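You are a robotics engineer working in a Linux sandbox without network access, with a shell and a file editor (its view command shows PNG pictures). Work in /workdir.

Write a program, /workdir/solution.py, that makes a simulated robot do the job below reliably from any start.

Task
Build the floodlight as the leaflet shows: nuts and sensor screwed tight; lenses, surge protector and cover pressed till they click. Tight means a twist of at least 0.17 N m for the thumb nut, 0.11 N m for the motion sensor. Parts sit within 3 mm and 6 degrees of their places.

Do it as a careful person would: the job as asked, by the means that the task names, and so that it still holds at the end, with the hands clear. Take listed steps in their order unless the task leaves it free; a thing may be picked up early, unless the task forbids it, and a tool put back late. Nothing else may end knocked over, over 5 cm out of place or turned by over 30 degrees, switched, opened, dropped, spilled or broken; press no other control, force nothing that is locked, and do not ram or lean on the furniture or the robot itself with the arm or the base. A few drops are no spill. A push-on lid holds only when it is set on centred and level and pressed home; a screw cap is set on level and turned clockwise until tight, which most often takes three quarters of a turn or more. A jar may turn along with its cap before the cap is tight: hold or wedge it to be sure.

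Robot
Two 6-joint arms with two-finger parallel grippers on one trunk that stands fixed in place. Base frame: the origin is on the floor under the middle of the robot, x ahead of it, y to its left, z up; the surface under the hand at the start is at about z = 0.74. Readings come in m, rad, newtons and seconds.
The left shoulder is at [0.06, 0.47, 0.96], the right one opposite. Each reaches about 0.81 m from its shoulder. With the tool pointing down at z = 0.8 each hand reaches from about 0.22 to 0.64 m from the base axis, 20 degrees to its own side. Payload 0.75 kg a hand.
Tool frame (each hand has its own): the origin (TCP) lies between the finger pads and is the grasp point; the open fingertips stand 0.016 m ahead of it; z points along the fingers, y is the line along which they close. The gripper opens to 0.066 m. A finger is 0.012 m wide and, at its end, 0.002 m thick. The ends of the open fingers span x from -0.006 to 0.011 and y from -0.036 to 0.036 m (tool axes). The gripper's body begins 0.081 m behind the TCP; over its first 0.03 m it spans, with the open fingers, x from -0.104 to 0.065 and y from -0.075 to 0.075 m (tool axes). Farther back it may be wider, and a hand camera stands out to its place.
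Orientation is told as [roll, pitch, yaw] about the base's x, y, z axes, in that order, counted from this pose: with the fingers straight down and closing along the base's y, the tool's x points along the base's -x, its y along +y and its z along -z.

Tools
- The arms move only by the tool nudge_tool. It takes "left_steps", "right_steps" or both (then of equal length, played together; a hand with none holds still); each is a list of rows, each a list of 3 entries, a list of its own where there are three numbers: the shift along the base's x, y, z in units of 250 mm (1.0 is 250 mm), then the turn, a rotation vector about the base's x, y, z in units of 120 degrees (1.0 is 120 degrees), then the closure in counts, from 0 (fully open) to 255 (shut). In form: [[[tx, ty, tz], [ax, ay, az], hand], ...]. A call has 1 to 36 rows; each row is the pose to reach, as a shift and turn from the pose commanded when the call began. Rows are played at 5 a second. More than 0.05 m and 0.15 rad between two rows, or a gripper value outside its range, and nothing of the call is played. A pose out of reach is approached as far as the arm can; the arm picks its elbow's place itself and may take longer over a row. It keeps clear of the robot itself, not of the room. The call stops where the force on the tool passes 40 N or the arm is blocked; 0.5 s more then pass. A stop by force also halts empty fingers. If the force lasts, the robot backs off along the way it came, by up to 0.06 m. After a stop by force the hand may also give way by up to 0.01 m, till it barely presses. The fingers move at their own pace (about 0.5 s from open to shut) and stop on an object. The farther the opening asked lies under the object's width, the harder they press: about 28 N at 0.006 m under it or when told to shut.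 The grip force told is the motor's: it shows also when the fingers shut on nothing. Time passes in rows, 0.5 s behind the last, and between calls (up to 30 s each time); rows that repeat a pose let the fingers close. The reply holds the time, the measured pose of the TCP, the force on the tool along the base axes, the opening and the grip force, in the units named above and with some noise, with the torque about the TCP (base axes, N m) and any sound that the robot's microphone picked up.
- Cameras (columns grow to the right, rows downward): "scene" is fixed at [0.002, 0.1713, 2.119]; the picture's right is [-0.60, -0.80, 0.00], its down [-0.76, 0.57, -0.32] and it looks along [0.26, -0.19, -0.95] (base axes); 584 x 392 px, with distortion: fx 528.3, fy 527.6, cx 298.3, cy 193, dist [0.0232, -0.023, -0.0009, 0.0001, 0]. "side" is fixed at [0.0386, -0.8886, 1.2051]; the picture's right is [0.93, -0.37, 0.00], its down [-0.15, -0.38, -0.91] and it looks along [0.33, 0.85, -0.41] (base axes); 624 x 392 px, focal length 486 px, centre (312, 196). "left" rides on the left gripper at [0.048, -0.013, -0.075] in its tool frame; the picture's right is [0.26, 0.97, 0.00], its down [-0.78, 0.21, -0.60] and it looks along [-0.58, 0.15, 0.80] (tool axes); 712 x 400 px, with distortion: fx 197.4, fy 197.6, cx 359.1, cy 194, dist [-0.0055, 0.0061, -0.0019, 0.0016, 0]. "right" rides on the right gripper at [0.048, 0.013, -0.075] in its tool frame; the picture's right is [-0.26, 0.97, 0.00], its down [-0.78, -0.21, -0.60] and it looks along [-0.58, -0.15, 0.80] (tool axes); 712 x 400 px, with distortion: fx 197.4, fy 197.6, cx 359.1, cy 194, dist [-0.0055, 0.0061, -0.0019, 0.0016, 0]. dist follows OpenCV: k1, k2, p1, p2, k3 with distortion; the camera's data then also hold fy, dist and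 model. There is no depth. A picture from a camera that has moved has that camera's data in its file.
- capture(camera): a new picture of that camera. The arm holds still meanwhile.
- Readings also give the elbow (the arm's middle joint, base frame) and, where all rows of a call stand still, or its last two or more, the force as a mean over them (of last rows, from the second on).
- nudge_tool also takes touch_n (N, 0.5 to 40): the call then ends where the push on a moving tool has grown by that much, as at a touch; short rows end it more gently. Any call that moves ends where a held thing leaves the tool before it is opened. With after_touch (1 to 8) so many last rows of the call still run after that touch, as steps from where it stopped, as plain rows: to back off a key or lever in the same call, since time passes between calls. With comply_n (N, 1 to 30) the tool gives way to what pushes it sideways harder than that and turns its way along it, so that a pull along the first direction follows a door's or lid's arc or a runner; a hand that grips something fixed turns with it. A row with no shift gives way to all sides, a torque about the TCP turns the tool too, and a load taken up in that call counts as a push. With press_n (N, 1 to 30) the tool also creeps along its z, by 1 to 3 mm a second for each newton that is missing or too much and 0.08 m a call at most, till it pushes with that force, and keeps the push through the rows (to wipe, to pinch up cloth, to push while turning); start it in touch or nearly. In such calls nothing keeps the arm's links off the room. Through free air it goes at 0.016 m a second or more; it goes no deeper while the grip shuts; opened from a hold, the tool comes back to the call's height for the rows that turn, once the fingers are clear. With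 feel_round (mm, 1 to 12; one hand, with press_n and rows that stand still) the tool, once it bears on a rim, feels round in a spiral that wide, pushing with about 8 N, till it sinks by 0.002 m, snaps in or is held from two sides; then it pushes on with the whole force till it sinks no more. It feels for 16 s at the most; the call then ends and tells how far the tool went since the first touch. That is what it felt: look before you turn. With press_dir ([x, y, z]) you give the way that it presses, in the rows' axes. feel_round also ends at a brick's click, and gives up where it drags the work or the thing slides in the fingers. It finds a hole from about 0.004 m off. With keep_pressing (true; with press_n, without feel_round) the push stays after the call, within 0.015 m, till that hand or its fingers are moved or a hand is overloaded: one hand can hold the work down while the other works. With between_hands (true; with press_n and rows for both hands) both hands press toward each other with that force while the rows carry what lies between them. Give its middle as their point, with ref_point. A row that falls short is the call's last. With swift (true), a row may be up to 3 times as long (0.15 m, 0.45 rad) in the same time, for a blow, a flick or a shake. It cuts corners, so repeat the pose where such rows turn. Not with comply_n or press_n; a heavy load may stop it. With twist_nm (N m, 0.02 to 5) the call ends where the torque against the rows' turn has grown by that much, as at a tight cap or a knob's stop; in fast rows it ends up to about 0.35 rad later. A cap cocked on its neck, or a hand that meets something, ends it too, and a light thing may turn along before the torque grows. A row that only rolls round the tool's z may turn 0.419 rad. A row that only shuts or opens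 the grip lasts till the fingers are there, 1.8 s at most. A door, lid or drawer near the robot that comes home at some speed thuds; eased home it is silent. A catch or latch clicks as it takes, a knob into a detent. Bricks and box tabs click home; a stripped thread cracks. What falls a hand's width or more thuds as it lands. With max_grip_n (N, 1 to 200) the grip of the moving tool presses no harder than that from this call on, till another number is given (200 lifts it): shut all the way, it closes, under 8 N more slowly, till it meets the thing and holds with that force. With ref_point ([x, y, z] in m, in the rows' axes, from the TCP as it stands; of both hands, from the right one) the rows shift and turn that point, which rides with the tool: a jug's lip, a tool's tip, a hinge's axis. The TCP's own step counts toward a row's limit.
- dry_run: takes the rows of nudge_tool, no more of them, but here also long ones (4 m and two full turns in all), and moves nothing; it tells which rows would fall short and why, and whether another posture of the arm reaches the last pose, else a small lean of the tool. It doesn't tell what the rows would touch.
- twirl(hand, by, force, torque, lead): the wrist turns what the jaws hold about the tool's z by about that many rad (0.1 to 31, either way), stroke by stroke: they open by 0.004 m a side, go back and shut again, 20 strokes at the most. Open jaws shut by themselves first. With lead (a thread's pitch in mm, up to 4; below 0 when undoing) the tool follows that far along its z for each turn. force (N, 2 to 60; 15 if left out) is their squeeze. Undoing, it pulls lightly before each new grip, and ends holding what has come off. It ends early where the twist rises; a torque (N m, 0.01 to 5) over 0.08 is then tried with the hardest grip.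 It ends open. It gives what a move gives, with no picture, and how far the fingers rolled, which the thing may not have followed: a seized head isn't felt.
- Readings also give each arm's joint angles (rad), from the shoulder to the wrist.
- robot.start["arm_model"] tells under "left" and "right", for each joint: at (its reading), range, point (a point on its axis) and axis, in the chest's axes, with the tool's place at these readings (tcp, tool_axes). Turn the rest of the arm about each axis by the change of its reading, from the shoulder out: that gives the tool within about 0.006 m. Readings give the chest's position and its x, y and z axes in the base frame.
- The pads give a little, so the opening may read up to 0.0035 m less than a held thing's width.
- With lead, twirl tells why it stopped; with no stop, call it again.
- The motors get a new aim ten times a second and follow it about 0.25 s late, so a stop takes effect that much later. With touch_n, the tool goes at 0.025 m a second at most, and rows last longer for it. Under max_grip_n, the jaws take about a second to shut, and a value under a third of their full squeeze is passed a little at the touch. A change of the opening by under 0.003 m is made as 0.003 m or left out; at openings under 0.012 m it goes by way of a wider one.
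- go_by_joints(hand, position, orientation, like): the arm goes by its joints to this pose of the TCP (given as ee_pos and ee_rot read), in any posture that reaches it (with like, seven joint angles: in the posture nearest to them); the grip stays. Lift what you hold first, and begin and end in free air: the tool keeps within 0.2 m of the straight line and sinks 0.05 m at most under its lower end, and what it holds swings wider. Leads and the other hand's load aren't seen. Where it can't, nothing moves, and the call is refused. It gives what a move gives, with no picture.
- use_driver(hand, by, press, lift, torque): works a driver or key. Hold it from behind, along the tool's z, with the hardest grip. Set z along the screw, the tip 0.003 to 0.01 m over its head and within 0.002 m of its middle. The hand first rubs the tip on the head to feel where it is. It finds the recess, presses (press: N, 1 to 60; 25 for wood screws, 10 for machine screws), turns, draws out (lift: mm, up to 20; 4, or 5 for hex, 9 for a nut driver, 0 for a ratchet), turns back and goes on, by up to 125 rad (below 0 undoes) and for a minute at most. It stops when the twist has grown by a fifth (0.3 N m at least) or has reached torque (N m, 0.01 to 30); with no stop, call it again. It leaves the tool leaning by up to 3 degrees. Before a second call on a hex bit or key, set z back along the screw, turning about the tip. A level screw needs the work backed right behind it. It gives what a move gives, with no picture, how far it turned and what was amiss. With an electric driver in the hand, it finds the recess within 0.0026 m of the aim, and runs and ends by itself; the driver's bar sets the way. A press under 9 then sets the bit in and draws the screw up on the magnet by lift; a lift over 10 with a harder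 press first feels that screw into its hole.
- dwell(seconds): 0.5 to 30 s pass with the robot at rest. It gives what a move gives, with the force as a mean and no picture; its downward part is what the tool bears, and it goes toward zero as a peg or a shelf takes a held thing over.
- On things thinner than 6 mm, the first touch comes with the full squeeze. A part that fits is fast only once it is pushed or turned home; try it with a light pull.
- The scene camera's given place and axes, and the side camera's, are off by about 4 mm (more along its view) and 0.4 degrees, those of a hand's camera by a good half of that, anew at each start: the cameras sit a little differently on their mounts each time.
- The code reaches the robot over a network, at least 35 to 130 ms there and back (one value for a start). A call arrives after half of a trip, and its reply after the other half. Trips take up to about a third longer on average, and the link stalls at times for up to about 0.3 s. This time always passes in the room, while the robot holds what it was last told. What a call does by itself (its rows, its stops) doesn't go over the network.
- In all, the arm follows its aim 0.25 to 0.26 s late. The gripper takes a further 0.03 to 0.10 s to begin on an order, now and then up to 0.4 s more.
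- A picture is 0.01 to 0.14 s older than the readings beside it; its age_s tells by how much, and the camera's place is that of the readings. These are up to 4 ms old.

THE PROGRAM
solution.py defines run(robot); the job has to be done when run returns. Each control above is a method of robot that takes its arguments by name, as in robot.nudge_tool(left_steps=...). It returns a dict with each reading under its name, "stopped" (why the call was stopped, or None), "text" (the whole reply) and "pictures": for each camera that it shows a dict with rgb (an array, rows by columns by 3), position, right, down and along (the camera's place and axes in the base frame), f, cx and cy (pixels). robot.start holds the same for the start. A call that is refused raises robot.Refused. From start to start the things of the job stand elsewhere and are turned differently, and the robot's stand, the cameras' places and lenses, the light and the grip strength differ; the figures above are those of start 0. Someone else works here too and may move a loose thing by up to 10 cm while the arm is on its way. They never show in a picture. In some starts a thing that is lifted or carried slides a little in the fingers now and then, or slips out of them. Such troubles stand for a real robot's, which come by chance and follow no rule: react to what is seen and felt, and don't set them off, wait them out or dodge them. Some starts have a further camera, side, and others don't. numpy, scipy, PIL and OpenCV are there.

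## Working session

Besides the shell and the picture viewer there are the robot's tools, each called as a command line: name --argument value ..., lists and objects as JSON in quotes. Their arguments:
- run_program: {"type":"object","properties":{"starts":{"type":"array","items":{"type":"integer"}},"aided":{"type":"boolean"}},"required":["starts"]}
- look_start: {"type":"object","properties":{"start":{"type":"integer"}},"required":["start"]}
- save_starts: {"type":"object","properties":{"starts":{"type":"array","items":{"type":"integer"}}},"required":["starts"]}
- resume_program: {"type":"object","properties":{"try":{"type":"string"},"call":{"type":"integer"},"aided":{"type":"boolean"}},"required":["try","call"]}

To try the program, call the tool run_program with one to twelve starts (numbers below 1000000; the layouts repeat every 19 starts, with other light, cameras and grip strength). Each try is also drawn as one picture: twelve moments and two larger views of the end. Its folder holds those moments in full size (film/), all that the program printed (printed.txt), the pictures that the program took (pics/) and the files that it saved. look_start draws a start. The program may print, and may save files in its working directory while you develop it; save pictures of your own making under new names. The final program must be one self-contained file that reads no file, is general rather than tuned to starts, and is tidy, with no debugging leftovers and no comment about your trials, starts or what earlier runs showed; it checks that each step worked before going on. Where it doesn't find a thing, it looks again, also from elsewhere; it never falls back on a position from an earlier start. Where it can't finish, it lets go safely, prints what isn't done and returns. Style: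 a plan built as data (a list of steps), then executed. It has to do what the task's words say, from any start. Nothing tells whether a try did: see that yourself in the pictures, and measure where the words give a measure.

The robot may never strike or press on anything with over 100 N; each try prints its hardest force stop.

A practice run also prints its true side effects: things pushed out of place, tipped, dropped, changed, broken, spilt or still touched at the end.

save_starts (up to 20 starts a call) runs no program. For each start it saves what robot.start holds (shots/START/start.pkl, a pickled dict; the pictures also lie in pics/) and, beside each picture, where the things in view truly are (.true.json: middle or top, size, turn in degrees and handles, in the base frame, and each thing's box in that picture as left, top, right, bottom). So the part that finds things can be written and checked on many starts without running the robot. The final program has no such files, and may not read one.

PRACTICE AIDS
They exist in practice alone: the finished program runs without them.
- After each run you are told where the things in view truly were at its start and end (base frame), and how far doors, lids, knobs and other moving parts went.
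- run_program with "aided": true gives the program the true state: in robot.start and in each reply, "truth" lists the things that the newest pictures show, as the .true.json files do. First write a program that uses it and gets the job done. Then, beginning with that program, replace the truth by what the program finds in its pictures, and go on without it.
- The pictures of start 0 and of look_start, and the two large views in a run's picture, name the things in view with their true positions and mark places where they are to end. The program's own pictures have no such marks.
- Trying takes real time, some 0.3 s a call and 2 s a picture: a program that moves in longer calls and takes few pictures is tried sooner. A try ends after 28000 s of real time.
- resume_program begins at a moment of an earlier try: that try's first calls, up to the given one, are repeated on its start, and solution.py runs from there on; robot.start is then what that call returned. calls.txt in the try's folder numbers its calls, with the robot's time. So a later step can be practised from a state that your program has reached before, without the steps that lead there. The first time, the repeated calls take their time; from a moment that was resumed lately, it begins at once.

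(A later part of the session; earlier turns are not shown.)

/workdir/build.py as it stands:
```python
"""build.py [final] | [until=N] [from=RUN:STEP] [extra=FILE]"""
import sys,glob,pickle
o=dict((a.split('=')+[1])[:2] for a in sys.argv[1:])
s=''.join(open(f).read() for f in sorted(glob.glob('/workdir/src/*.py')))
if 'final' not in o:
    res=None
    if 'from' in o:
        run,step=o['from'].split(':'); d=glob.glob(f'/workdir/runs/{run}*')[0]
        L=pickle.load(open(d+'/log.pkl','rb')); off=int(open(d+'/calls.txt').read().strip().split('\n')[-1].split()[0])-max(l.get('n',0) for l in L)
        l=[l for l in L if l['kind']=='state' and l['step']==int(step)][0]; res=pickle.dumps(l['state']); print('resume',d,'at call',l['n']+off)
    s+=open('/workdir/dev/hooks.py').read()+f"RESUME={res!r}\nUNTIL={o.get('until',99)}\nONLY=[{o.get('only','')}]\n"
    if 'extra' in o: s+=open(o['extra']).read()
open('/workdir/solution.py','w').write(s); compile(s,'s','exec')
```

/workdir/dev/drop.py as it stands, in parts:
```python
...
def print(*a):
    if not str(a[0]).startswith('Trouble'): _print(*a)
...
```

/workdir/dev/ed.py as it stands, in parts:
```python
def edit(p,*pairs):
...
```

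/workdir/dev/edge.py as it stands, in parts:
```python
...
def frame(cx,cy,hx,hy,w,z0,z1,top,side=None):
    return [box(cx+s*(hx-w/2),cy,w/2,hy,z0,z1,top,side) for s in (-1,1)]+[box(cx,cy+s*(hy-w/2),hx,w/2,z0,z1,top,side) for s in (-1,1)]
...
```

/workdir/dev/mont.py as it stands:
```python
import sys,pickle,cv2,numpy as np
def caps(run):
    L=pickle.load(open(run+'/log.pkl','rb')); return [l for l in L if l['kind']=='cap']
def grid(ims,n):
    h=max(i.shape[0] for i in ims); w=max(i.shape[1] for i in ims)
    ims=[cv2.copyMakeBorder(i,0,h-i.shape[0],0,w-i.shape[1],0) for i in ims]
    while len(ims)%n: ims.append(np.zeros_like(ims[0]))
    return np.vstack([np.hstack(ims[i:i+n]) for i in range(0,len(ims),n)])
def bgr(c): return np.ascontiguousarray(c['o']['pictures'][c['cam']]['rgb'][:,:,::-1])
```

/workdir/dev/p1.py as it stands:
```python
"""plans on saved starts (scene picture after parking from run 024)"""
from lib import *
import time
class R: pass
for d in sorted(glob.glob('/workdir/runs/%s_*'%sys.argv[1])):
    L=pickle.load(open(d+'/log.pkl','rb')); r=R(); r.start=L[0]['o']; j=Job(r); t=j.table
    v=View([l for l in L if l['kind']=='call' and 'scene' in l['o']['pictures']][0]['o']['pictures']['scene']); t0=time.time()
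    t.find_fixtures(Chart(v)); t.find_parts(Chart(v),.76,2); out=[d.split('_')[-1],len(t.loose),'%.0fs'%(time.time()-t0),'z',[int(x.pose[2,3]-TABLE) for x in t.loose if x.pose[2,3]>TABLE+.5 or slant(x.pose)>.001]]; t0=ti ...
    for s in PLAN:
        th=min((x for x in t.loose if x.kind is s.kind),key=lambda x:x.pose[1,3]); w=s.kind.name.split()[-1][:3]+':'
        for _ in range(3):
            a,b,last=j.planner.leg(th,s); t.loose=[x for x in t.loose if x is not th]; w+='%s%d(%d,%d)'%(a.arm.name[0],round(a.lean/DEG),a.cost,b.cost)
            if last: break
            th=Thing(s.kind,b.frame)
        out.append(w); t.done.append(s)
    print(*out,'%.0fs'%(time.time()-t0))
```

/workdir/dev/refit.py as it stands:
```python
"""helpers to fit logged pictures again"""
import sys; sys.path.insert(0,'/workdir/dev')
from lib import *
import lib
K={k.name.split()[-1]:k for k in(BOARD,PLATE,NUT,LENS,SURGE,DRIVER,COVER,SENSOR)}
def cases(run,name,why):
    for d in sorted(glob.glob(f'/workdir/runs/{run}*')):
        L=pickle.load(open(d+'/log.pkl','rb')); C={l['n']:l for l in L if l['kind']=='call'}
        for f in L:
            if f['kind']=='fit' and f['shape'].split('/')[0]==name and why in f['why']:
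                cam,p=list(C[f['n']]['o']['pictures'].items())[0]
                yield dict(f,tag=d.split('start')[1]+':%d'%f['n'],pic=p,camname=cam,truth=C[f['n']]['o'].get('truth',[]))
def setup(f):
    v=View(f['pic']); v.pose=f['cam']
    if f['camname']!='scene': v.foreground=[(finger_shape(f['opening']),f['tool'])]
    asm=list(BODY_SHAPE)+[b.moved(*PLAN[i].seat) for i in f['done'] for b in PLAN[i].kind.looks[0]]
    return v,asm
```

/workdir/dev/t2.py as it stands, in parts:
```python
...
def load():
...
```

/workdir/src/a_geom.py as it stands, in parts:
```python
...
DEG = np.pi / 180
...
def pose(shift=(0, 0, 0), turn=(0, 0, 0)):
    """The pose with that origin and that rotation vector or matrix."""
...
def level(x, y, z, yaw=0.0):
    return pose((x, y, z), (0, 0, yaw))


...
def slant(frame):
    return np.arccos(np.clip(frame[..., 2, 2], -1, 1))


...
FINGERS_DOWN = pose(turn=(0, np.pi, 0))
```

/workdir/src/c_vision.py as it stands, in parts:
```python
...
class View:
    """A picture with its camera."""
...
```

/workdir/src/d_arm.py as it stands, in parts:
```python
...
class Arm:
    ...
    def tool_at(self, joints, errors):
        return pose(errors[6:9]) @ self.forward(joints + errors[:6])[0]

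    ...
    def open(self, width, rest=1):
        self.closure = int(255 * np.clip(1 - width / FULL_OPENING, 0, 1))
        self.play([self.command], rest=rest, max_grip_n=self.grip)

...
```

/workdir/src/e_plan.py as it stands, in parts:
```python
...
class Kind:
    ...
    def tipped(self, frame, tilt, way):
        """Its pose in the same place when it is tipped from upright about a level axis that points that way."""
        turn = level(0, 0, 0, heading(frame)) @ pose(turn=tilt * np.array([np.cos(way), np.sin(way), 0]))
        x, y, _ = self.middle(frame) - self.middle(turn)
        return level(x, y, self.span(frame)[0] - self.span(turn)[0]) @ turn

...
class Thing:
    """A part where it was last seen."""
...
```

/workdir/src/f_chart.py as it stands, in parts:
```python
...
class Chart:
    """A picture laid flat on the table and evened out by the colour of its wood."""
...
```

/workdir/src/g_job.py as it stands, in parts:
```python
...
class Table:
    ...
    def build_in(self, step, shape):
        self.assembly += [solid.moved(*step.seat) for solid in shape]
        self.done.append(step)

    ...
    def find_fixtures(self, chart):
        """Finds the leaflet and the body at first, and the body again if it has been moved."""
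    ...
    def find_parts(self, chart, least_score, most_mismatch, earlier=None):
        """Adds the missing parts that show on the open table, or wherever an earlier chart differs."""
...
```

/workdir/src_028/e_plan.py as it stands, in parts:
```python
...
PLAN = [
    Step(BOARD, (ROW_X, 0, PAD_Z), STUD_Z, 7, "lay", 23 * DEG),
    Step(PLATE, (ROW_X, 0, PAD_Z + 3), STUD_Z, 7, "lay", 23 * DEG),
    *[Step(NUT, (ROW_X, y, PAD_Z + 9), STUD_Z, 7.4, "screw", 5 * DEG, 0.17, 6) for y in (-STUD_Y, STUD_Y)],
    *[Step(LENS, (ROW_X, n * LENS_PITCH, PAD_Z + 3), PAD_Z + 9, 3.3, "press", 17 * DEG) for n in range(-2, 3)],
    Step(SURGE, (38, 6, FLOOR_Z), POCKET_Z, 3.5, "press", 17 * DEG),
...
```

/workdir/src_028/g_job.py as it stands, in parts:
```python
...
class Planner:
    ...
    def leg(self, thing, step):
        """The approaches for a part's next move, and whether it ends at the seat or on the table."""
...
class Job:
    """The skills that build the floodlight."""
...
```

```bash
cd /workdir && sed -n 346,690p src/g_job.py
```

```text
        while not any(thing.kind is kind for thing in table.loose):
            chart = next(charts, None)
            if chart is None:
                table.loose = []
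                raise Trouble(f"no {kind.name} is found")
            if not table.body:
                table.find_fixtures(chart)
            table.find_parts(chart, 0.65, 15)
        return min((thing for thing in table.loose if thing.kind is kind),
                   key=lambda thing: (thing in plain, thing.pose[1, 3]))

    def sight_body(self, view, parts=(), extra=()):
        """Fits the body, which these parts may hide and which may have slid."""
        frame = self.table.body.pose
        doubt = self.arm.doubt(view, frame)
        guesses = [(frame, doubt + spread(way, way, 1, 0.3, 0.3, way / 3)) for way in (1.5, 6, 14)]
        return view.find([[*self.table.assembly, *extra]], guesses, [(MAT_SHAPE, self.table.mat.pose), *parts])

    def sight_seat(self, view, part):
        """Sees where the seat is now, with the step's part at about that pose."""
        fit = self.sight_body(view, [(self.step.kind.looks[0], part)])
        if fit.score < 0.5:
            raise Trouble("the body isn't seen")
        seat = fit.pose @ self.approach.frame
        self.seat = raised(seat, (TABLE + self.step.seat[2] - seat[2, 3]) / 2)
        self.table.body.pose = level(*fit.pose[:2, 3], TABLE, heading(fit.pose))

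    def sight_part(self, view):
        """Sees how the part sits in the fingers; it may have slid or swivelled between them."""
        kind, part, lever = self.held.kind, self.part(), np.eye(6)
        lever[1, 3] = kind.tips + 4
        firm = kind.doubt(0.4, 1.5, 1, 2.5 if kind.turns < ROUND else 0.3, 0.4, 0.5)
        slid = lever @ kind.doubt(0.4, 3.5, 3, 6, 0.5, 0.5) @ lever.T
        fit = view.find(kind.looks, [(part, firm), (part, slid)], self.table.scene())
        self.held.pose = inverse(self.arm.tool) @ fit.pose
        if fit.score < 0.45 or (kind.turns == ROUND and not near(fit.pose, part, 5, 4 * DEG)):
            raise Trouble(f"the {kind.name} sits askew in the fingers")

    def sight(self):
        view = self.arm.look()
        self.sight_seat(view, self.part())
        self.placed = False
        self.sight_part(view)

    def sight_stance(self, view, kind, best, frame):
        """Tries a part in all stances, the plain ones first; one has to be clearly better to count."""
        if best.score > 0.5:
            frame = raised(best.pose, kind.span(frame)[0] - kind.span(best.pose)[0])
        for tilts, doubt in [((35,), 10)] if kind.rest else [((0, 180, 90), 2), ((45, 135), 14)]:
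            for stance in kind.stances(frame, tilts, 8 if kind.turns == ROUND else 4):
                axes = np.kron(np.eye(2), stance[:3, :3])
                guess = stance, axes.T @ spread(6, 6, 3, doubt, doubt, 15) @ axes
                fit = view.find(kind.looks, [guess], self.table.scene())
                if fit.score > 0.6 and fit.evidence > 1.15 * best.evidence:
                    best = fit
        return best

    def sight_loose(self, thing, guesses, upset=False):
        """Fits a loose part, which must not be taken for one that is built in, or for one of another size."""
        kind, table, view, expected = thing.kind, self.table, self.arm.look(), guesses[0][0]
        fit = view.find(kind.looks, guesses, table.scene())
        if upset:
            fit = self.sight_stance(view, kind, fit, expected)
        other = (any(built.kind is kind and apart(fit.pose, built.pose) < 7 for built in table.built())
                 or (kind.traits and not table.bears(thing, fit.pose)))
        if fit.score < 0.5 or other:
            table.mistakes += [thing] * (3 if fit.score < 0.25 else 1)
            self.arrived = False
            raise Trouble(f"the {kind.name} isn't where it was seen")
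        twins = kind.twins(kind.levelled(fit.pose))
        return replace(fit, pose=twins[(twins * expected)[:, :3, :3].sum((1, 2)).argmax()])

    def calibrate(self, arm):
        """Looks at the body in several postures."""
        self.use(arm)
        side, frame, seen = np.sign(arm.pivots[1, 1]), self.table.body.pose, 0
        for x, y, z, yaw, lean in ((-70, 60, 150, -30, 0), (-20, 60, 95, -100, 0), (20, 50, 90, -165, 0),
                                   (-50, 70, 85, -50, -28), (-60, 20, 85, 25, 0)):
            goal = level(x, y * side, z, yaw * side * DEG) @ pose(turn=(0, lean * DEG, 0)) @ FINGERS_DOWN
            arm.move(pose(frame[:3, 3]) @ goal, rest=2)
            view = arm.look()
            fit = self.sight_body(view, extra=MAT_SHAPE)
            if fit.score > 0.55:
                arm.calibrate(view, fit, frame)
                seen += 1
        if seen < 3:
            raise Trouble(f"the {arm.name} hand doesn't see the body")

    # handling

    def part(self):
        return self.arm.tool @ self.held.pose

    def holding(self, frame):
        """The tool's pose that has the part at that pose, and the part's place in the tool's frame."""
        return frame @ inverse(self.held.pose), self.held.pose[:3, 3]

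    def check_grip(self):
        width, _, height = self.held.kind.size
        if not any(-4 < self.arm.opening - side < 3 for side in (width, max(height, 12))):
            kind, self.held = self.held.kind, None
            raise Trouble(f"the {kind.name} isn't in the fingers")

    def visit(self, thing, approach, upset):
        """Takes the open hand over a part and fits it from there."""
        arm, kind, frame = approach.arm, thing.kind, approach.frame
        length, turn = kind.size[1], 20 if kind.traits else 6
        self.use(arm)
        arm.closure = 0
        arm.travel(raised(frame @ approach.hold @ pose((length / 8, 0, 0)), 50 + length / 4),
                   max(OVER_BODY + 25, kind.span(frame)[1] + 40))
        flat = level(*frame[:3, 3], heading(frame)) if slant(frame) < TUMBLED else frame
        exact, askew = kind.doubt(9, 9, 1 + length / 70, 0.3, 0.3, turn), kind.doubt(10, 10, 6, 7, 7, turn)
        return self.sight_loose(thing, [(flat, exact), (frame, askew), (flat, 2 * askew)], upset)

    def surround(self, goal, aside, upright):
        """Brings the open fingers to rest round a part."""
        for _ in range(3):
            self.arm.settle(goal, FINGERTIPS, aside, upright)
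            self.arm.bear(0)
            if self.arm.within(goal, FINGERTIPS, aside + 1, upright + 0.5):
                return
        raise Trouble(f"the fingers don't get round the {self.step.kind.name}")

    def pick(self, thing, fit, hold):
        """Takes a part that has been fitted from above; fingertips that have little room feel their way down."""
        arm, kind, opening = self.arm, thing.kind, thing.kind.size[0] + 13
        arm.closure = int(255 * (1 - opening / FULL_OPENING))
        top = kind.middle(fit.pose)[2] + np.abs(fit.pose[2, :3]) @ kind.size / 2
        arm.move(raised(fit.pose @ hold, top + 13 - carry(fit.pose @ hold, FINGERTIPS)[2]), step=25, rest=1)
        frame = self.sight_loose(thing, [(fit.pose, 2 * fit.covariance + kind.doubt(1.5, 1.5, 1, 0.1, 0.1, 1))]).pose
        lift = self.table.lift(thing, frame @ hold, opening)
        goal = raised(frame @ hold, lift + 3.5 if lift > -2 else 0)
        arm.move(raised(goal, 4), step=7)
        self.surround(goal, 0.9, 1.8)
        if lift > -2:
            arm.lower(frame @ hold, FINGERTIPS)
        arm.squeeze(FIRM_GRIP)
        self.table.loose.remove(thing)
        self.held = Thing(kind, inverse(hold))
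        self.held.pose[::2, 3] = carry(inverse(arm.tool), frame[:3, 3])[::2]
        self.check_grip()

    def bring(self, frame):
        """Carries the part gently, and no higher than the things on its way call for."""
        goal, way = self.holding(frame)[0], []
        for tool in self.arm.way(goal, 21):
            points = np.vstack([hand_points(tool, self.arm.opening), carry(tool @ self.held.pose, self.held.kind.skin)])
            clear = self.table.body.distance(points * (1, 1, 0) + TABLE * UP) > 27
            way.append(raised(tool, (np.where(clear, OVER_PARTS, OVER_BODY) - points[:, 2]).max()))
        self.arm.move(*way, goal, step=23, rest=1)
        self.check_grip()

    def release(self):
        self.held = None
        self.arm.bear(0)
        self.arm.open(self.arm.opening + 8, rest=2)
        self.arm.move(raised(self.arm.tool, 45), step=12, rest=1)

    def put_down(self, frame):
        self.bring(raised(frame, 14))
        self.arm.lower(*self.holding(raised(frame, -5)))
        thing = Thing(self.held.kind, pose((*self.part()[:2, 3], frame[2, 3]), frame[:3, :3]))
        self.table.loose.append(thing)
        self.release()
        return thing

    def fetch(self, step):
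        """Takes up a part in a grasp that suits its seat, by way of the table if one grasp won't do.

        A part that only has to be laid, and already lies on its seat, is left there.
        """
        thing = self.survey(step.kind)
        for _ in range(14):
            free = not self.turned or apart(thing.pose, self.table.seat(step)) > 15
            start, end, last = self.planner.leg(thing, step, free)
            fit = self.visit(thing, start, free and step.kind in self.upset)
            thing.pose = fit.pose
            if not near(fit.pose, start.frame, 12, 10 * DEG):
                continue
            self.approach, self.seat = replace(end, frame=inverse(self.table.body.pose) @ end.frame), end.frame
            at_seat = last and apart(fit.pose, end.frame) < 8
            if at_seat and step.fastening == "lay":
                with contextlib.suppress(Trouble):
                    return self.inspect(step)
            self.arm.clicked, self.origin, self.arrived, self.placed = False, start, at_seat, at_seat
            self.pick(thing, fit, start.hold)
            if last:
                return
            thing = self.put_down(end.frame)
        raise Trouble(f"the {step.kind.name} doesn't get to a place from where it can be built in")

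    # fastening

    def hover(self, height):
        """Has the part that far over its seat, and looks at both."""
        self.arm.move(self.holding(raised(self.seat, height))[0], step=7, rest=1)
        self.sight()

    def insert(self, step):
        """Sets the part into its guide; where it only rests on the rim, it is lifted and aimed anew."""
        arm, depth = self.arm, step.entry - step.seat[2]
        self.bring(raised(self.seat, depth + 24))
        self.arrived = True
        self.sight()
        self.hover(depth + 12)
        for x, y in PROBES:
            aim = level(x, y, 0) @ self.seat
            arm.settle(*self.holding(raised(aim, depth + 6)), 0.6, 3.5)
            self.placed = True
            arm.steer(*self.holding(raised(aim, depth)), step=9, force=1)
            if arm.lower(*self.holding(aim)) < step.left:
                self.turned = 0.0
                return
            self.hover(depth + 12)
        raise Trouble(f"the {step.kind.name} doesn't go in")

    def lay(self, step):
        self.release()
        self.inspect(step)

    def press(self, step):
        """Pushes harder and harder till the part clicks."""
        for force in PUSHES:
            if not self.arm.clicked:
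                with contextlib.suppress(Trouble):
                    self.arm.bear(force)
        if self.arm.clicked:
            self.persist(self.release)
        else:
            self.hover(step.entry - step.seat[2] + 12)
        if not self.arm.clicked:
            raise Trouble(f"the {step.kind.name} hasn't clicked home")
        self.table.build_in(step, step.kind.looks[0])

    def regrip(self, kind):
        """Lets go of a part on its thread, winds the wrist back and takes it again."""
        def over_seat(height):
            hold = raised(grasp(kind, 0), height)
            return level(*self.seat[:3, 3], heading(arm.tool @ inverse(hold))) @ hold

        arm = self.arm
        arm.open(kind.size[0] + 16)
        self.surround(over_seat(5.5), 2.5, 3.5)
        arm.spin(ROLL_RANGE - arm.roll(arm.tool))
        self.sight_seat(arm.look(), raised(self.seat, 3))
        self.surround(over_seat(1), 0.9, 2.5)
        arm.open(0)
        self.check_grip()

    def screw(self, step):
        """Spins the part down in a light grip, then tightens it bit by bit in a firm one."""
        arm, torques, free = self.arm, [0.0], step.turns * 2 * np.pi - 1
        arm.bear(0)
        while np.mean(torques[-3:]) < step.torque + 0.09 and sum(t > step.torque for t in torques[-12:]) < 9:
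            if self.turned > 2 * free:
                raise Trouble(f"the {step.kind.name} doesn't get tight")
            if arm.roll(arm.tool) < 0.1 - ROLL_RANGE:
                self.regrip(step.kind)
            loose = self.turned < free - 0.2
            arm.squeeze(LIGHT_GRIP if loose else FIRM_GRIP)
            angle = free - self.turned if loose else 0.06 if torques[-1] > 0.07 else 0.2
            angle = min(angle, arm.roll(arm.tool) + ROLL_RANGE)
            self.turned += angle
            torque = arm.spin(-angle)
            torques.append(0 if loose else torque - 0.06)
        arm.spin(0.03)
        self.lay(step)

    def inspect(self, step):
        """Counts the step as done if the part is seen to sit on its seat."""
        view, kind = self.arm.look(), step.kind
        self.sight_seat(view, self.seat)
        seat, tilt = self.seat @ level(0, 0, 0, -heading(self.approach.frame)), 3 if kind.turns < ROUND else 0.3
        guesses = [(seat, kind.doubt(0.7, 0.7, 0.5, 0.2, 0.2, 0.5)), (seat, kind.doubt(1, 1, 2, tilt, tilt, 1))]
        fit = view.find(kind.looks, guesses, self.table.scene(), convincing=0.9)
        if fit.score < 0.55 or kind.gap(fit.pose, seat) > 3.3:
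            raise Trouble(f"the {kind.name} doesn't sit right")
        self.table.build_in(step, fit.shape)

    # the whole

    def attempt(self, step):
        """Does a step, or what is left of it."""
        self.fetch(step)
        if self.held and not (self.placed and self.turned):
            self.insert(step)
        if self.held:
            getattr(self, step.fastening)(step)

    def let_go(self):
        """Leaves the hand empty and clear."""
        if self.held and self.arm.opening > 5:
            if self.placed:
                with contextlib.suppress(Trouble):
                    self.arm.lower(*self.holding(self.seat))
            else:
                self.put_down(self.planner.refuge(Thing(self.held.kind, self.part()), self.origin))
        if self.arm and (self.held or self.arm.tool[2, 3] < OVER_BODY + 25):
            self.release()

    def persist(self, action, *arguments):
        """Tries an action till it works; gives whether it has."""
        for failures in range(ATTEMPTS):
            self.planner.variety = min(2 * failures, 8)
            try:
                if failures:
                    self.let_go()
                action(*arguments)
                return True
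            except (Trouble, ValueError, self.robot.Refused) as trouble:
                print(f"Trouble: {trouble}")
                self.upset.add(self.step and self.step.kind)
        return False

    def prepare(self):
        for arm in self.arms:
            arm.anchor()
            self.park(arm)
        self.survey(PLAN[0].kind)
        for arm in self.arms[::-1]:
            self.calibrate(arm)

    def carry_out(self, step):
        self.step, self.before, self.arrived, self.turned = step, None, False, 0.0
        return self.persist(self.attempt, step)

    def finish(self):
        self.let_go()
        self.use(None)


def run(robot):
    job = Job(robot)
    if job.persist(job.prepare):
        for step in PLAN:
            if not job.carry_out(step):
                break
    job.persist(job.finish)
    left = [step.kind.name for step in PLAN if step not in job.table.done]
    print("Not done: " + ", ".join(left) if left else "The floodlight is built.")
```

```bash
cd /workdir && cat dev/lib.py dev/ed.py dev/res.py dev/res2.py lg; cd dev && sed -i 's/j.planner.leg(th,s)/j.planner.leg(th,s,True)/; s/round(a.lean\/DEG)/round(slant(a.frame@a.hold@FINGERS_DOWN)\/DEG)/' p1.py && time python3 p1.py 029
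```

```text
import glob,sys,pickle,json,os
sys.path.insert(0,'/workdir/dev')
for _f in sorted(glob.glob('/workdir/src/*.py')): exec(compile(open(_f).read(),_f,'exec'),globals())
from mont import grid,caps
np.set_printoptions(suppress=True,linewidth=200,precision=2)
def draw(view,items,scene=(),sc=2,crop=None,gamma=.8):
    im=cv2.resize((255*(view.rgb/255)**gamma).astype(np.uint8)[:,:,::-1],None,fx=sc,fy=sc,interpolation=cv2.INTER_CUBIC)
    for i,(sh,fr) in enumerate(items):
        e=view.edges(sh,fr,[x for j,x in enumerate(items) if j!=i]+list(scene))
        if not len(e.points): continue
        off,st=view.measure(e,2)
        for (x,y),r,s in zip(e.pixels,off,st): cv2.circle(im,(int((x+.5)*sc),int((y+.5)*sc)),1,(0,255,0) if abs(r)<.8 and s>4 else (0,0,255),-1)
    if crop is not None:
        x,y,w,h=crop; x=int(np.clip(x-w/2,0,view.rgb.shape[1]-w)); y=int(np.clip(y-h/2,0,view.rgb.shape[0]-h)); im=im[int(y*sc):int((y+h)*sc),int(x*sc):int((x+w)*sc)]
    return np.ascontiguousarray(im[::-1,::-1])
def start(s): return pickle.load(open(f'/workdir/shots/{s}/start.pkl','rb'))
def truth(s):
    seen={}
    for f in glob.glob(f'/workdir/shots/{s}/pics/*.true.json'):
        for t in json.load(open(f))['things']: seen[t['name'],tuple(t['centre'])]=t
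    return list(seen.values())
def nominal_mount(n):
    s=1 if n=='left' else -1
    return pose((47.7,-12.6*s,-75.15),rotation_vector(np.array([[.2562*s,.9666,0],[-.7755,.2056*s,-.5969],[-.577,.1529*s,.8023]]).T))
def edit(p,*pairs):
    import glob
    p=glob.glob('/workdir/src/'+p+'*')[0] if '/' not in p else p
    s=open(p).read()
    for pair in pairs:
        if len(pair)==3:
            a,z,b=pair; assert s.count(a)==1,(p,a,s.count(a)); i=s.index(a); j=s.index(z,i); s=s[:i]+b+s[j:]
        else:
            a,b=pair; assert s.count(a)==1,(p,a,s.count(a)); s=s.replace(a,b)
    open(p,'w').write(s)
import sys,glob,re,collections
R=collections.defaultdict(list)
for d in sorted(glob.glob(f'runs/{sys.argv[1]}_*')):
    for l in open(d+'/log.txt'):
        m=re.search(r'RESULT (\d+) (\w+) (.*) (ok|FAILED) (\d+)',l)
        if m:
            land=eval(m[3]); R[m[2]].append((land[1] if land else -1,'%s/%s:%s t%s %s%s'%(d[14:],m[1],','.join(map(str,land[0])) if land else '',land[1] if land else '?','' if m[4]=='ok' else 'F',m[5])))
for k,v in R.items(): print(k,len(v),'failed',sum('F' in s for _,s in v),'\n  ',' | '.join(s for _,s in sorted(v)))
import sys,glob,re,collections
R=collections.defaultdict(list)
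for d in sorted(glob.glob(f'runs/{sys.argv[1]}_*')):
    for l in open(d+'/log.txt'):
        m=re.search(r'PICK (.*) \[.* (left|right) lean (\S+)',l)
        if m: kind,lean=m[1].split()[-1],float(m[3]); snd=''
        if 'heard' in l: snd+=l.split('heard:')[1].strip(" ']\n")[:4]
        m=re.search(r'DROP at row (\d+) of (\d+)',l)
        if m: row=m[1]+'/'+m[2]+' l%d %s'%(lean,snd)
        m=re.search(r'LANDED \((.*), (\d+)\)',l)
        if m and kind not in('board','plate'): R[kind].append((int(m[2]),row))
for k,v in R.items(): print(k,' | '.join('t%d %s'%x for x in sorted(v)))
#!/bin/bash
# lg RUN [from-step] [to-step] [grep -v pattern]
sed -e 's/  */ /g' -e 's/\[ /[/g' $(ls -d runs/$1 runs/$1* 2>/dev/null | head -1)/log.txt | awk -v a="STEP ${2} " -v b="STEP ${3:-99} " -v all="$2" 'all==""||index($0,a){p=1} index($0,b){exit} p' | grep -Ev "${4:- mv }" | cut -c1-330
start60 13 5s z [15, 15] boa:l4(1,7) pla:l4(1,3) nut:r0(2,0) nut:l0(0,0) len:r0(0,1) len:r0(0,1) len:r0(0,4) len:l0(0,1) len:l0(0,1) pro:r16(5,10) dri:r0(1,1)l4(1,3) cov:r4(3,1)l12(3,4) sen:r22(5,4)r0(0,2) 5s
start61 13 6s z [15, 15] boa:l0(0,4) pla:l0(0,1) nut:l0(0,1) nut:l0(0,0) len:r12(3,4) len:l0(1,0) len:l0(0,0) len:l0(4,0) len:l12(4,3) pro:l4(3,2) dri:r0(0,1)l0(1,1) cov:r0(1,1)l0(1,1) sen:r0(0,0)l8(2,3) 4s
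start62 13 6s z [15, 15] boa:l0(0,4) pla:l0(0,1) nut:r0(0,0) nut:l0(0,0) len:r0(0,1) len:r0(0,1) len:r8(2,3) len:l16(5,3) len:l0(1,1) pro:r0(0,1)l8(2,3) dri:r0(0,1)l0(1,1) cov:r0(2,1)l0(1,2) sen:r4(0,2) 4s
start63 13 6s z [15, 15] boa:l22(5,12) pla:l22(5,9) nut:r0(3,0) nut:r0(4,0) len:r8(7,2) len:r8(6,2) len:r0(0,0) len:r0(1,0) len:l8(2,3) pro:r0(0,1) dri:r0(1,1) cov:r0(2,1) sen:r12(2,3)r0(3,0) 5s
start64 13 6s z [15, 15] boa:l4(5,6) pla:l4(1,2) nut:r0(0,0) nut:l0(0,0) len:r0(0,1) len:r0(0,1) len:r0(0,1) len:r8(3,3) len:l0(2,1) pro:r12(2,9) dri:r0(2,1)l4(1,2) cov:r0(2,1)l8(2,3) sen:r0(0,1) 4s
start65 13 5s z [15, 15] boa:l4(1,6) pla:l4(1,3) nut:r0(8,0) nut:l16(4,3)l0(0,0) len:r0(0,1) len:r0(0,1) len:r30(8,7)r0(0,1) len:l0(1,1) len:l0(0,1) pro:r16(3,10) dri:r0(0,1)l4(1,3) cov:r0(0,1)l8(2,4) sen:r0(0,1) 7s
start66 13 6s z [15, 15] boa:l0(0,4) pla:l0(0,1) nut:r12(4,3)l0(0,1) nut:l0(6,0) len:r12(2,4) len:r16(3,5) len:l0(1,0) len:l22(9,4)l0(0,0) len:l4(1,1) pro:r0(0,1)l0(1,1) dri:l16(6,4) cov:r0(0,1)l0(1,1) sen:r0(0,0)l8(2,3) 10s
start67 13 6s z [15, 15] boa:l30(7,13) pla:l0(0,5)r0(5,1) nut:r0(3,0) nut:l4(2,4) len:r0(0,1) len:r0(3,0) len:r0(0,0) len:r12(4,3) len:r0(3,1) pro:r0(0,1) dri:r8(3,3) cov:r4(2,2) sen:r0(0,0) 6s
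start68 13 6s z [15, 15] boa:l0(0,4) pla:l0(0,1) nut:l0(0,1) nut:l0(0,0) len:r8(1,3) len:l16(4,3) len:l8(3,2) len:l0(3,0) len:l30(7,7)l0(0,1) pro:r0(0,1)l0(1,1) dri:r0(0,1)l0(1,1) cov:r0(0,1)l0(1,1) sen:r0(0,0)l8(2,4) 8s
start69 13 6s z [15, 15] boa:l8(2,7) pla:l8(2,4) nut:r0(3,0) nut:l8(5,4)l0(3,0) len:r0(0,0) len:r0(0,0) len:r0(0,0) len:r8(2,3) len:r16(10,4) pro:r0(0,1) dri:r8(3,3) cov:r0(2,2) sen:r0(1,0) 6s
start70 13 6s z [15, 15] boa:l4(1,7) pla:l8(1,3) nut:r0(0,0) nut:l0(5,0) len:r0(0,1) len:r0(0,1) len:r0(0,1) len:l0(1,1) len:l30(11,7)l0(0,1) pro:r16(6,5) dri:r0(0,1)l4(1,3) cov:r0(0,1)l8(2,5) sen:r0(0,1) 5s
start71 13 6s z [15, 15] boa:l0(0,4) pla:l0(0,1) nut:r0(0,1) nut:l0(3,0) len:r0(0,1) len:r4(0,2) len:l4(2,1) len:r22(8,4)l0(0,0) len:l0(0,1) pro:r0(0,1)l4(1,3) dri:r0(0,1)l0(1,1) cov:r0(1,1)l0(1,2) sen:r8(5,3) 7s
real	2m21.310s
user	2m52.193s
sys	0m1.235s
```

```bash
cd /workdir && grep -E "PICK|PUT|TROUBLE|STEP" runs/029_start67/log.txt | head -20; grep -E "PICK|PUT|TROUBLE|STEP" runs/029_start63/log.txt | head -8; awk 'length>120{print FILENAME": "FNR}' src/*.py; cat dev/tum.py; cat layouts.txt | head -30
```

```text
  26   60.1 STEP 0 diode board
  28   65.2  PICK diode board [396. 156. 756.] left lean -30.00 yaw -0.00 cost 7.10
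  55  105.2 STEP 1 lens plate
  57  111.2  PICK lens plate [400. 236. 756.] left lean 0.00 yaw -0.00 cost 0.64
  65  124.7  PUT [300. -12. 740.]
  73  138.1  PICK lens plate [301. -12. 740.] right lean 0.00 yaw 90.00 cost 1.09
 103  176.3 STEP 2 thumb nut
 105  181.2  PICK thumb nut [246.  36. 740.] right lean 0.00 yaw 150.00 cost 3.04
 212  342.4 STEP 3 thumb nut
 214  346.2  PICK thumb nut [494.  96. 740.] left lean -4.00 yaw -45.00 cost 2.34
 228  365.5  PUT [276.   0. 740.]
 236  378.3  PICK thumb nut [276.  -1. 740.] right lean 0.00 yaw 60.00 cost 0.85
 359  561.0 STEP 4 lens
 361  565.9  PICK lens [ 504. -290.  740.] right lean 0.00 yaw 15.00 cost 0.55
 392  604.9 STEP 5 lens
 394  609.3  PICK lens [ 232. -206.  740.] right lean 0.00 yaw 165.00 cost 3.60
 423  649.5 STEP 6 lens
 425  653.9  PICK lens [ 260. -140.  740.] right lean 0.00 yaw 30.00 cost 0.40
 455  691.2 STEP 7 lens
 457  695.8  PICK lens [544. -92. 740.] right lean -12.00 yaw 45.00 cost 3.96
  26   57.9 STEP 0 diode board
  28   63.0  PICK diode board [340. 144. 756.] left lean -22.00 yaw 0.00 cost 5.54
  56   99.7 STEP 1 lens plate
  58  104.7  PICK lens plate [340. 220. 756.] left lean -22.00 yaw -0.00 cost 5.20
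  85  139.4 STEP 2 thumb nut
  87  145.1  PICK thumb nut [ 244. -268.  740.] right lean 0.00 yaw 150.00 cost 3.25
 195  301.7 STEP 3 thumb nut
 197  305.3  PICK thumb nut [222. -58. 740.] right lean 0.00 yaw 180.00 cost 4.27
src/d_arm.py: 213
"""list visit pictures whose nearest true part is tilted"""
from refit import *
out=[]
for d in sorted(glob.glob(f'/workdir/runs/{sys.argv[1]}*')):
    L=pickle.load(open(d+'/log.pkl','rb')); C={l['n']:l for l in L if l['kind']=='call'}; kind=None; last=None; shift=np.eye(4)
    for f in L:
        if f['kind']=='state': kind=PLAN[f['step']].kind; shift=f['state']['shift']
        if f['kind']=='fit' and 'visit' in f['why']:
            o=C[f['n']]['o']; c=[t for t in o.get('truth',[]) if t['name'].endswith(kind.name)]
            t=min(c,key=lambda t:np.linalg.norm(np.array(t['centre'])*1000-f['frame'][:3,3]),default=None)
            if t and np.linalg.norm(np.array(t['centre'])*1000-f['frame'][:3,3])>45: t=None
            cam,p=list(o['pictures'].items())[0]; tag=d.split('start')[1]+':%d'%f['n']
            out.append(dict(f,tag=tag,pic=p,camname=cam,true=t and dict(t,at=carry(shift,np.array(t['centre'])*1000)),name=kind.name.split()[-1]))
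            key=(kind.name,t and t['tilt'],tuple((f['frame'][:2,3]/30).round()))
            if (t is None or t['tilt']>20) and key!=last: print(tag,kind.name.split()[-1],t and t['tilt'],'%.2f'%f['score'],end=' | ')
            last=key
pickle.dump(out,open(f'/workdir/v/visits{sys.argv[1]}.pkl','wb')); print(len(out))
START 0 ['scene', 'right', 'left', 'side'] [0.3498, 0.039, 0.9569] [0.3386, -0.2445, 1.0761] [-0.0, 0.0, 0.9599] [('scene', (392, 584, 3), 528.3), ('right', (400, 712, 3), 197.4), ('left', (400, 712, 3), 197.4), ('side', (392, 624, 3), 486.4)]
    diode board [0.392, 0.252, 0.757] [0.2, 0.044, 0.003] 0.0 0 siscrile
    floodlight body [0.422, -0.001, 0.766] [0.268, 0.15, 0.047] -90.0 0 siscrile
    frosted lens [0.253, -0.408, 0.749] [0.024, 0.024, 0.018] 67.0 0 siscrile
    frosted lens [0.257, -0.066, 0.749] [0.024, 0.024, 0.018] 4.0 0 siscrile
    frosted lens [0.288, 0.159, 0.749] [0.024, 0.024, 0.018] 27.0 0 siscrile
    frosted lens [0.382, -0.37, 0.749] [0.024, 0.024, 0.018] 159.0 0 siscrile
    frosted lens [0.431, -0.465, 0.749] [0.024, 0.024, 0.018] -112.0 0 siscrile
    gear cover [0.347, -0.283, 0.755] [0.121, 0.048, 0.03] 158.0 0 siscrile
    lamp driver [0.348, -0.447, 0.751] [0.07, 0.036, 0.022] 45.0 0 siscrile
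    leaflet [0.712, 0.074, 0.873] [0.42, 0.193, 0.265] -91.0 0 siscrile
    lens plate [0.392, 0.328, 0.759] [0.2, 0.04, 0.006] 0.0 0 siscrile
    motion sensor [0.638, -0.2, 0.755] [0.032, 0.032, 0.029] 79.0 0 siscrile
    surge protector [0.591, -0.383, 0.752] [0.024, 0.024, 0.024] -111.0 0 siscrile
    thumb nut [0.241, 0.001, 0.746] [0.025, 0.025, 0.013] -111.0 0 siscrile
    thumb nut [0.553, 0.067, 0.746] [0.025, 0.025, 0.013] -136.0 0 siscrile
START 1 ['scene', 'right', 'left', 'side'] [0.3647, 0.2024, 1.0343] [0.3253, -0.1348, 1.0069] [0.0, 0.0001, 0.96] [('scene', (392, 584, 3), 528.3), ('right', (400, 712, 3), 197.4), ('left', (400, 712, 3), 197.4), ('side', (392, 624, 3), 538.5)]
    diode board [0.392, 0.352, 0.757] [0.2, 0.044, 0.003] 0.0 0 siscrile
    floodlight body [0.422, 0.099, 0.766] [0.268, 0.15, 0.047] -90.0 0 siscrile
    frosted lens [0.263, 0.047, 0.749] [0.024, 0.024, 0.018] -90.0 0 siscrile
    frosted lens [0.292, -0.111, 0.749] [0.024, 0.024, 0.018] 100.0 0 siscrile
    frosted lens [0.343, -0.116, 0.749] [0.024, 0.024, 0.018] -175.0 0 siscrile
    frosted lens [0.383, -0.274, 0.749] [0.024, 0.024, 0.018] -174.0 0 siscrile
    frosted lens [0.614, -0.136, 0.749] [0.024, 0.024, 0.018] 103.0 0 siscrile
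    gear cover [0.476, -0.184, 0.755] [0.121, 0.048, 0.03] -113.0 0 siscrile
    lamp driver [0.456, -0.37, 0.751] [0.07, 0.036, 0.022] 161.0 0 siscrile
    lens plate [0.392, 0.428, 0.759] [0.2, 0.04, 0.006] 0.0 0 siscrile
    motion sensor [0.234, -0.08, 0.755] [0.032, 0.032, 0.029] 114.0 0 siscrile
    surge protector [0.383, -0.381, 0.752] [0.024, 0.024, 0.024] -43.0 0 siscrile
    thumb nut [0.26, 0.1, 0.746] [0.025, 0.025, 0.013] 97.0 0 siscrile
```

```bash
cd /workdir/dev && python3 - <<'E'
from ed import edit
edit('d',('''        return [pose(start + share * (goal[:3, 3] - start), self.tool_at(self.joints + share * turn, self.errors)[:3, :3])
''','''        return [pose(start + share * (goal[:3, 3] - start),
                     self.tool_at(self.joints + share * turn, self.errors)[:3, :3])
'''))
E
cat > p2.py <<'E'
"""tumbled plans"""
from lib import *
import time
class R: pass
for d in sorted(glob.glob('/workdir/runs/%s*'%sys.argv[1]))[:int(sys.argv[2])]:
    L=pickle.load(open(d+'/log.pkl','rb')); r=R(); r.start=L[0]['o']; j=Job(r); t=j.table
    v=View([l for l in L if l['kind']=='call' and 'scene' in l['o']['pictures']][0]['o']['pictures']['scene'])
    t.find_fixtures(Chart(v)); t.find_parts(Chart(v),.76,2); print(d); rng=np.random.default_rng(1)
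    for i,s in enumerate(PLAN):
        th0=min((x for x in t.loose if x.kind is s.kind),key=lambda x:x.pose[1,3]); t.loose.remove(th0)
        if i in (2,4,9,10,11,12):
          for tilt,way in ((180,0),(90,0),(90,np.pi/2),(50,1.0)):
            th=Thing(s.kind,s.kind.tipped(th0.pose@level(0,0,0,rng.random()*6),tilt*DEG,way)); w='%s %d/%d:'%(s.kind.name.split()[-1][:3],tilt,way/DEG); t0=time.time()
            for _ in range(8):
                t.loose.append(th)
                try: a,b,last=j.planner.leg(th,s,True)
                except Trouble as e: w+=' '+str(e); last=True; t.loose.remove(th); break
                t.loose.remove(th); w+=' %s %d>%d(%d,%d) t%d'%(a.arm.name[0],round(slant(a.frame@a.hold@FINGERS_DOWN)/DEG),round(slant(b.frame@b.hold@FINGERS_DOWN)/DEG),a.cost,b.cost,round(slant(b.frame)/DEG))
                if last: break
                th=Thing(s.kind,b.frame)
            print('  ',w,'%.1fs'%(time.time()-t0))
        t.build_in(s,s.kind.looks[0])
E
time python3 p2.py 029 3
```

```text
/workdir/runs/029_start60
   nut 180/0: r 8>8(2,1) t180 r 52>37(15,8) t90 r 8>8(6,2) t90 r 37>52(8,13) t0 r 0>0(0,0) t0 21.5s
   nut 90/0: r 17>8(3,6) t90 r 37>52(8,13) t0 r 0>0(0,0) t0 11.1s
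   nut 90/90: r 8>8(2,2) t90 r 37>52(8,13) t0 r 0>0(0,0) t0 10.3s
   nut 50/57: r 38>12(9,2) t0 r 0>0(0,0) t0 5.3s
   len 180/0: r 53>37(13,8) t90 r 7>7(2,7) t90 r 37>52(8,14) t0 r 0>0(0,1) t0 16.1s
   len 90/0: r 38>52(7,14) t0 r 0>0(0,1) t0 5.2s
   len 90/90: r 37>52(8,14) t0 r 0>0(0,1) t0 5.1s
   len 50/57: r 47>4(9,2) t0 0.2s
   pro 180/0: no hand can take the surge protector to its seat 1.8s
   pro 90/0: r 52>37(14,20) t0 l 16>16(3,10) t0 2.5s
   pro 90/90: no hand can take the surge protector to its seat 1.7s
   pro 50/57: r 28>30(6,8) t0 r 16>16(3,10) t0 2.5s
   dri 180/0: r 8>8(2,2) t180 l 37>52(10,13) t90 l 7>7(5,3) t90 l 52>37(13,10) t0 l 4>4(3,3) t0 7.6s
   dri 90/0: r 7>7(3,4) t90 l 52>37(13,10) t0 l 4>4(3,3) t0 3.7s
   dri 90/90: r 7>7(2,3) t90 r 37>52(19,14) t90 l 52>37(35,10) t0 l 4>4(3,3) t0 5.5s
   dri 50/57: r 51>23(11,8) t90 l 52>37(13,10) t0 l 4>4(3,3) t0 3.7s
   cov 180/0: no hand can take the gear cover to its seat 1.7s
   cov 90/0: no hand can take the gear cover to its seat 1.7s
   cov 90/90: no hand can take the gear cover to its seat 1.8s
   cov 50/57: r 43>16(9,4) t0 l 12>12(3,4) t0 1.8s
   sen 180/0: r 53>40(13,11) t90 r 7>7(2,8) t90 r 40>52(9,13) t0 r 0>0(0,2) t0 14.7s
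   sen 90/0: r 23>23(6,5) t90 r 40>52(9,13) t0 r 0>0(0,2) t0 10.3s
   sen 90/90: r 40>52(14,13) t0 r 0>0(0,2) t0 5.2s
   sen 50/57: r 43>30(13,7) t0 r 0>0(0,2) t0 5.9s
/workdir/runs/029_start61
   nut 180/0: l 38>52(9,18) t90 r 37>52(9,12) t0 r 4>4(1,2) t0 10.4s
   nut 90/0: l 8>17(3,6) t90 r 40>52(9,12) t0 r 4>4(1,2) t0 10.4s
   nut 90/90: l 37>52(9,18) t0 r 4>4(1,2) t0 5.2s
   nut 50/57: l 28>22(5,4) t0 l 0>0(0,1) t0 5.4s
   len 180/0: r 53>37(14,8) t90 r 40>52(13,12) t0 r 12>12(2,4) t0 9.5s
   len 90/0: r 38>52(7,12) t0 r 12>12(2,4) t0 5.2s
   len 90/90: r 54>37(14,11) t0 l 0>0(0,1) t0 5.0s
   len 50/57: r 41>16(13,9) t0 5.0s
   pro 180/0: r 8>8(3,2) t180 r 37>52(10,28) t90 r 8>8(3,4) t90 r 37>52(10,28) t0 l 0>0(1,1) t0 7.0s
   pro 90/0: no hand can take the surge protector to its seat 1.8s
   pro 90/90: no hand can take the surge protector to its seat 1.8s
   pro 50/57: r 25>52(9,28) t0 l 0>0(1,1) t0 1.9s
   dri 180/0: r 53>37(13,9) t90 r 7>7(3,3) t90 r 52>37(13,19) t0 l 0>0(1,1) t0 6.3s
   dri 90/0: r 8>8(2,2) t90 r 52>37(13,19) t0 l 0>0(1,1) t0 4.1s
   dri 90/90: r 37>52(8,13) t90 r 8>8(2,3) t90 r 52>37(13,19) t0 l 0>0(1,1) t0 5.8s
   dri 50/57: r 51>22(10,6) t90 r 52>37(13,19) t0 l 0>0(1,1) t0 3.9s
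   cov 180/0: r 53>37(14,8) t90 r 8>8(2,2) t90 r 52>38(12,8) t0 l 0>0(0,1) t0 6.1s
   cov 90/0: r 8>8(1,2) t90 r 52>38(12,8) t0 l 0>0(0,1) t0 3.9s
   cov 90/90: r 38>52(9,12) t90 r 37>52(8,13) t0 l 8>8(3,3) t0 4.1s
   cov 50/57: r 40>30(10,6) t0 l 0>0(0,1) t0 2.2s
   sen 180/0: r 52>40(13,9) t90 l 8>8(4,3) t90 r 37>52(9,12) t0 l 8>8(2,3) t0 17.5s
   sen 90/0: r 38>52(8,12) t0 l 8>8(2,3) t0 6.9s
   sen 90/90: r 7>7(2,5) t90 r 40>52(9,12) t0 l 8>8(2,3) t0 12.8s
   sen 50/57: r 47>4(9,1) t0 l 8>8(2,3) t0 5.8s
/workdir/runs/029_start62
   nut 180/0: r 53>40(35,9) t90 l 8>8(3,2) t90 l 37>52(8,14) t0 r 0>0(12,0) t0 22.4s
   nut 90/0: r 8>8(1,3) t90 l 37>52(9,14) t0 r 0>0(12,0) t0 14.3s
   nut 90/90: r 8>8(1,2) t90 r 40>52(9,39) t0 r 0>0(0,0) t0 13.3s
   nut 50/57: r 46>4(14,1) t0 5.5s
   len 180/0: r 53>40(13,9) t90 l 8>8(3,2) t90 l 37>52(8,12) t0 l 8>8(1,3) t0 17.5s
   len 90/0: r 8>8(9,3) t90 l 37>52(9,12) t0 l 8>8(1,3) t0 10.7s
   len 90/90: r 54>37(16,9) t0 r 0>0(0,1) t0 5.4s
   len 50/57: r 40>12(9,3) t0 0.2s
   pro 180/0: no hand can take the surge protector to its seat 1.9s
   pro 90/0: r 52>37(14,13) t0 l 8>8(2,3) t0 1.9s
   pro 90/90: r 52>37(12,13) t0 l 8>8(2,3) t0 1.9s
   pro 50/57: r 43>8(9,2) t0 l 8>8(2,3) t0 1.8s
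   dri 180/0: r 38>52(9,13) t90 r 7>7(5,3) t90 r 52>37(13,10) t0 l 0>0(1,1) t0 5.8s
   dri 90/0: r 52>37(12,10) t0 l 0>0(1,1) t0 2.0s
   dri 90/90: r 52>37(13,10) t90 r 8>8(3,2) t90 r 52>37(13,10) t0 l 0>0(1,1) t0 7.0s
   dri 50/57: r 40>37(8,10) t0 l 0>0(1,1) t0 2.3s
   cov 180/0: no hand can take the gear cover to its seat 2.1s
   cov 90/0: r 52>38(11,8) t0 l 0>0(0,2) t0 2.1s
   cov 90/90: no hand can take the gear cover to its seat 2.0s
   cov 50/57: r 50>0(10,1) t0 l 0>0(1,2) t0 2.0s
   sen 180/0: r 53>40(13,8) t90 r 8>8(5,2) t90 r 37>52(8,12) t0 r 4>4(1,2) t0 15.7s
   sen 90/0: r 38>52(7,12) t0 r 4>4(1,2) t0 5.6s
   sen 90/90: r 7>7(2,5) t90 r 40>52(8,12) t0 r 4>4(1,2) t0 10.9s
   sen 50/57: r 47>4(9,2) t0 5.3s
real	7m53.410s
user	9m39.369s
sys	0m0.867s
```

```bash
cd /workdir && python3 build.py extra=dev/drop.py && cp -r src src_030
```

```text
(no output)
```

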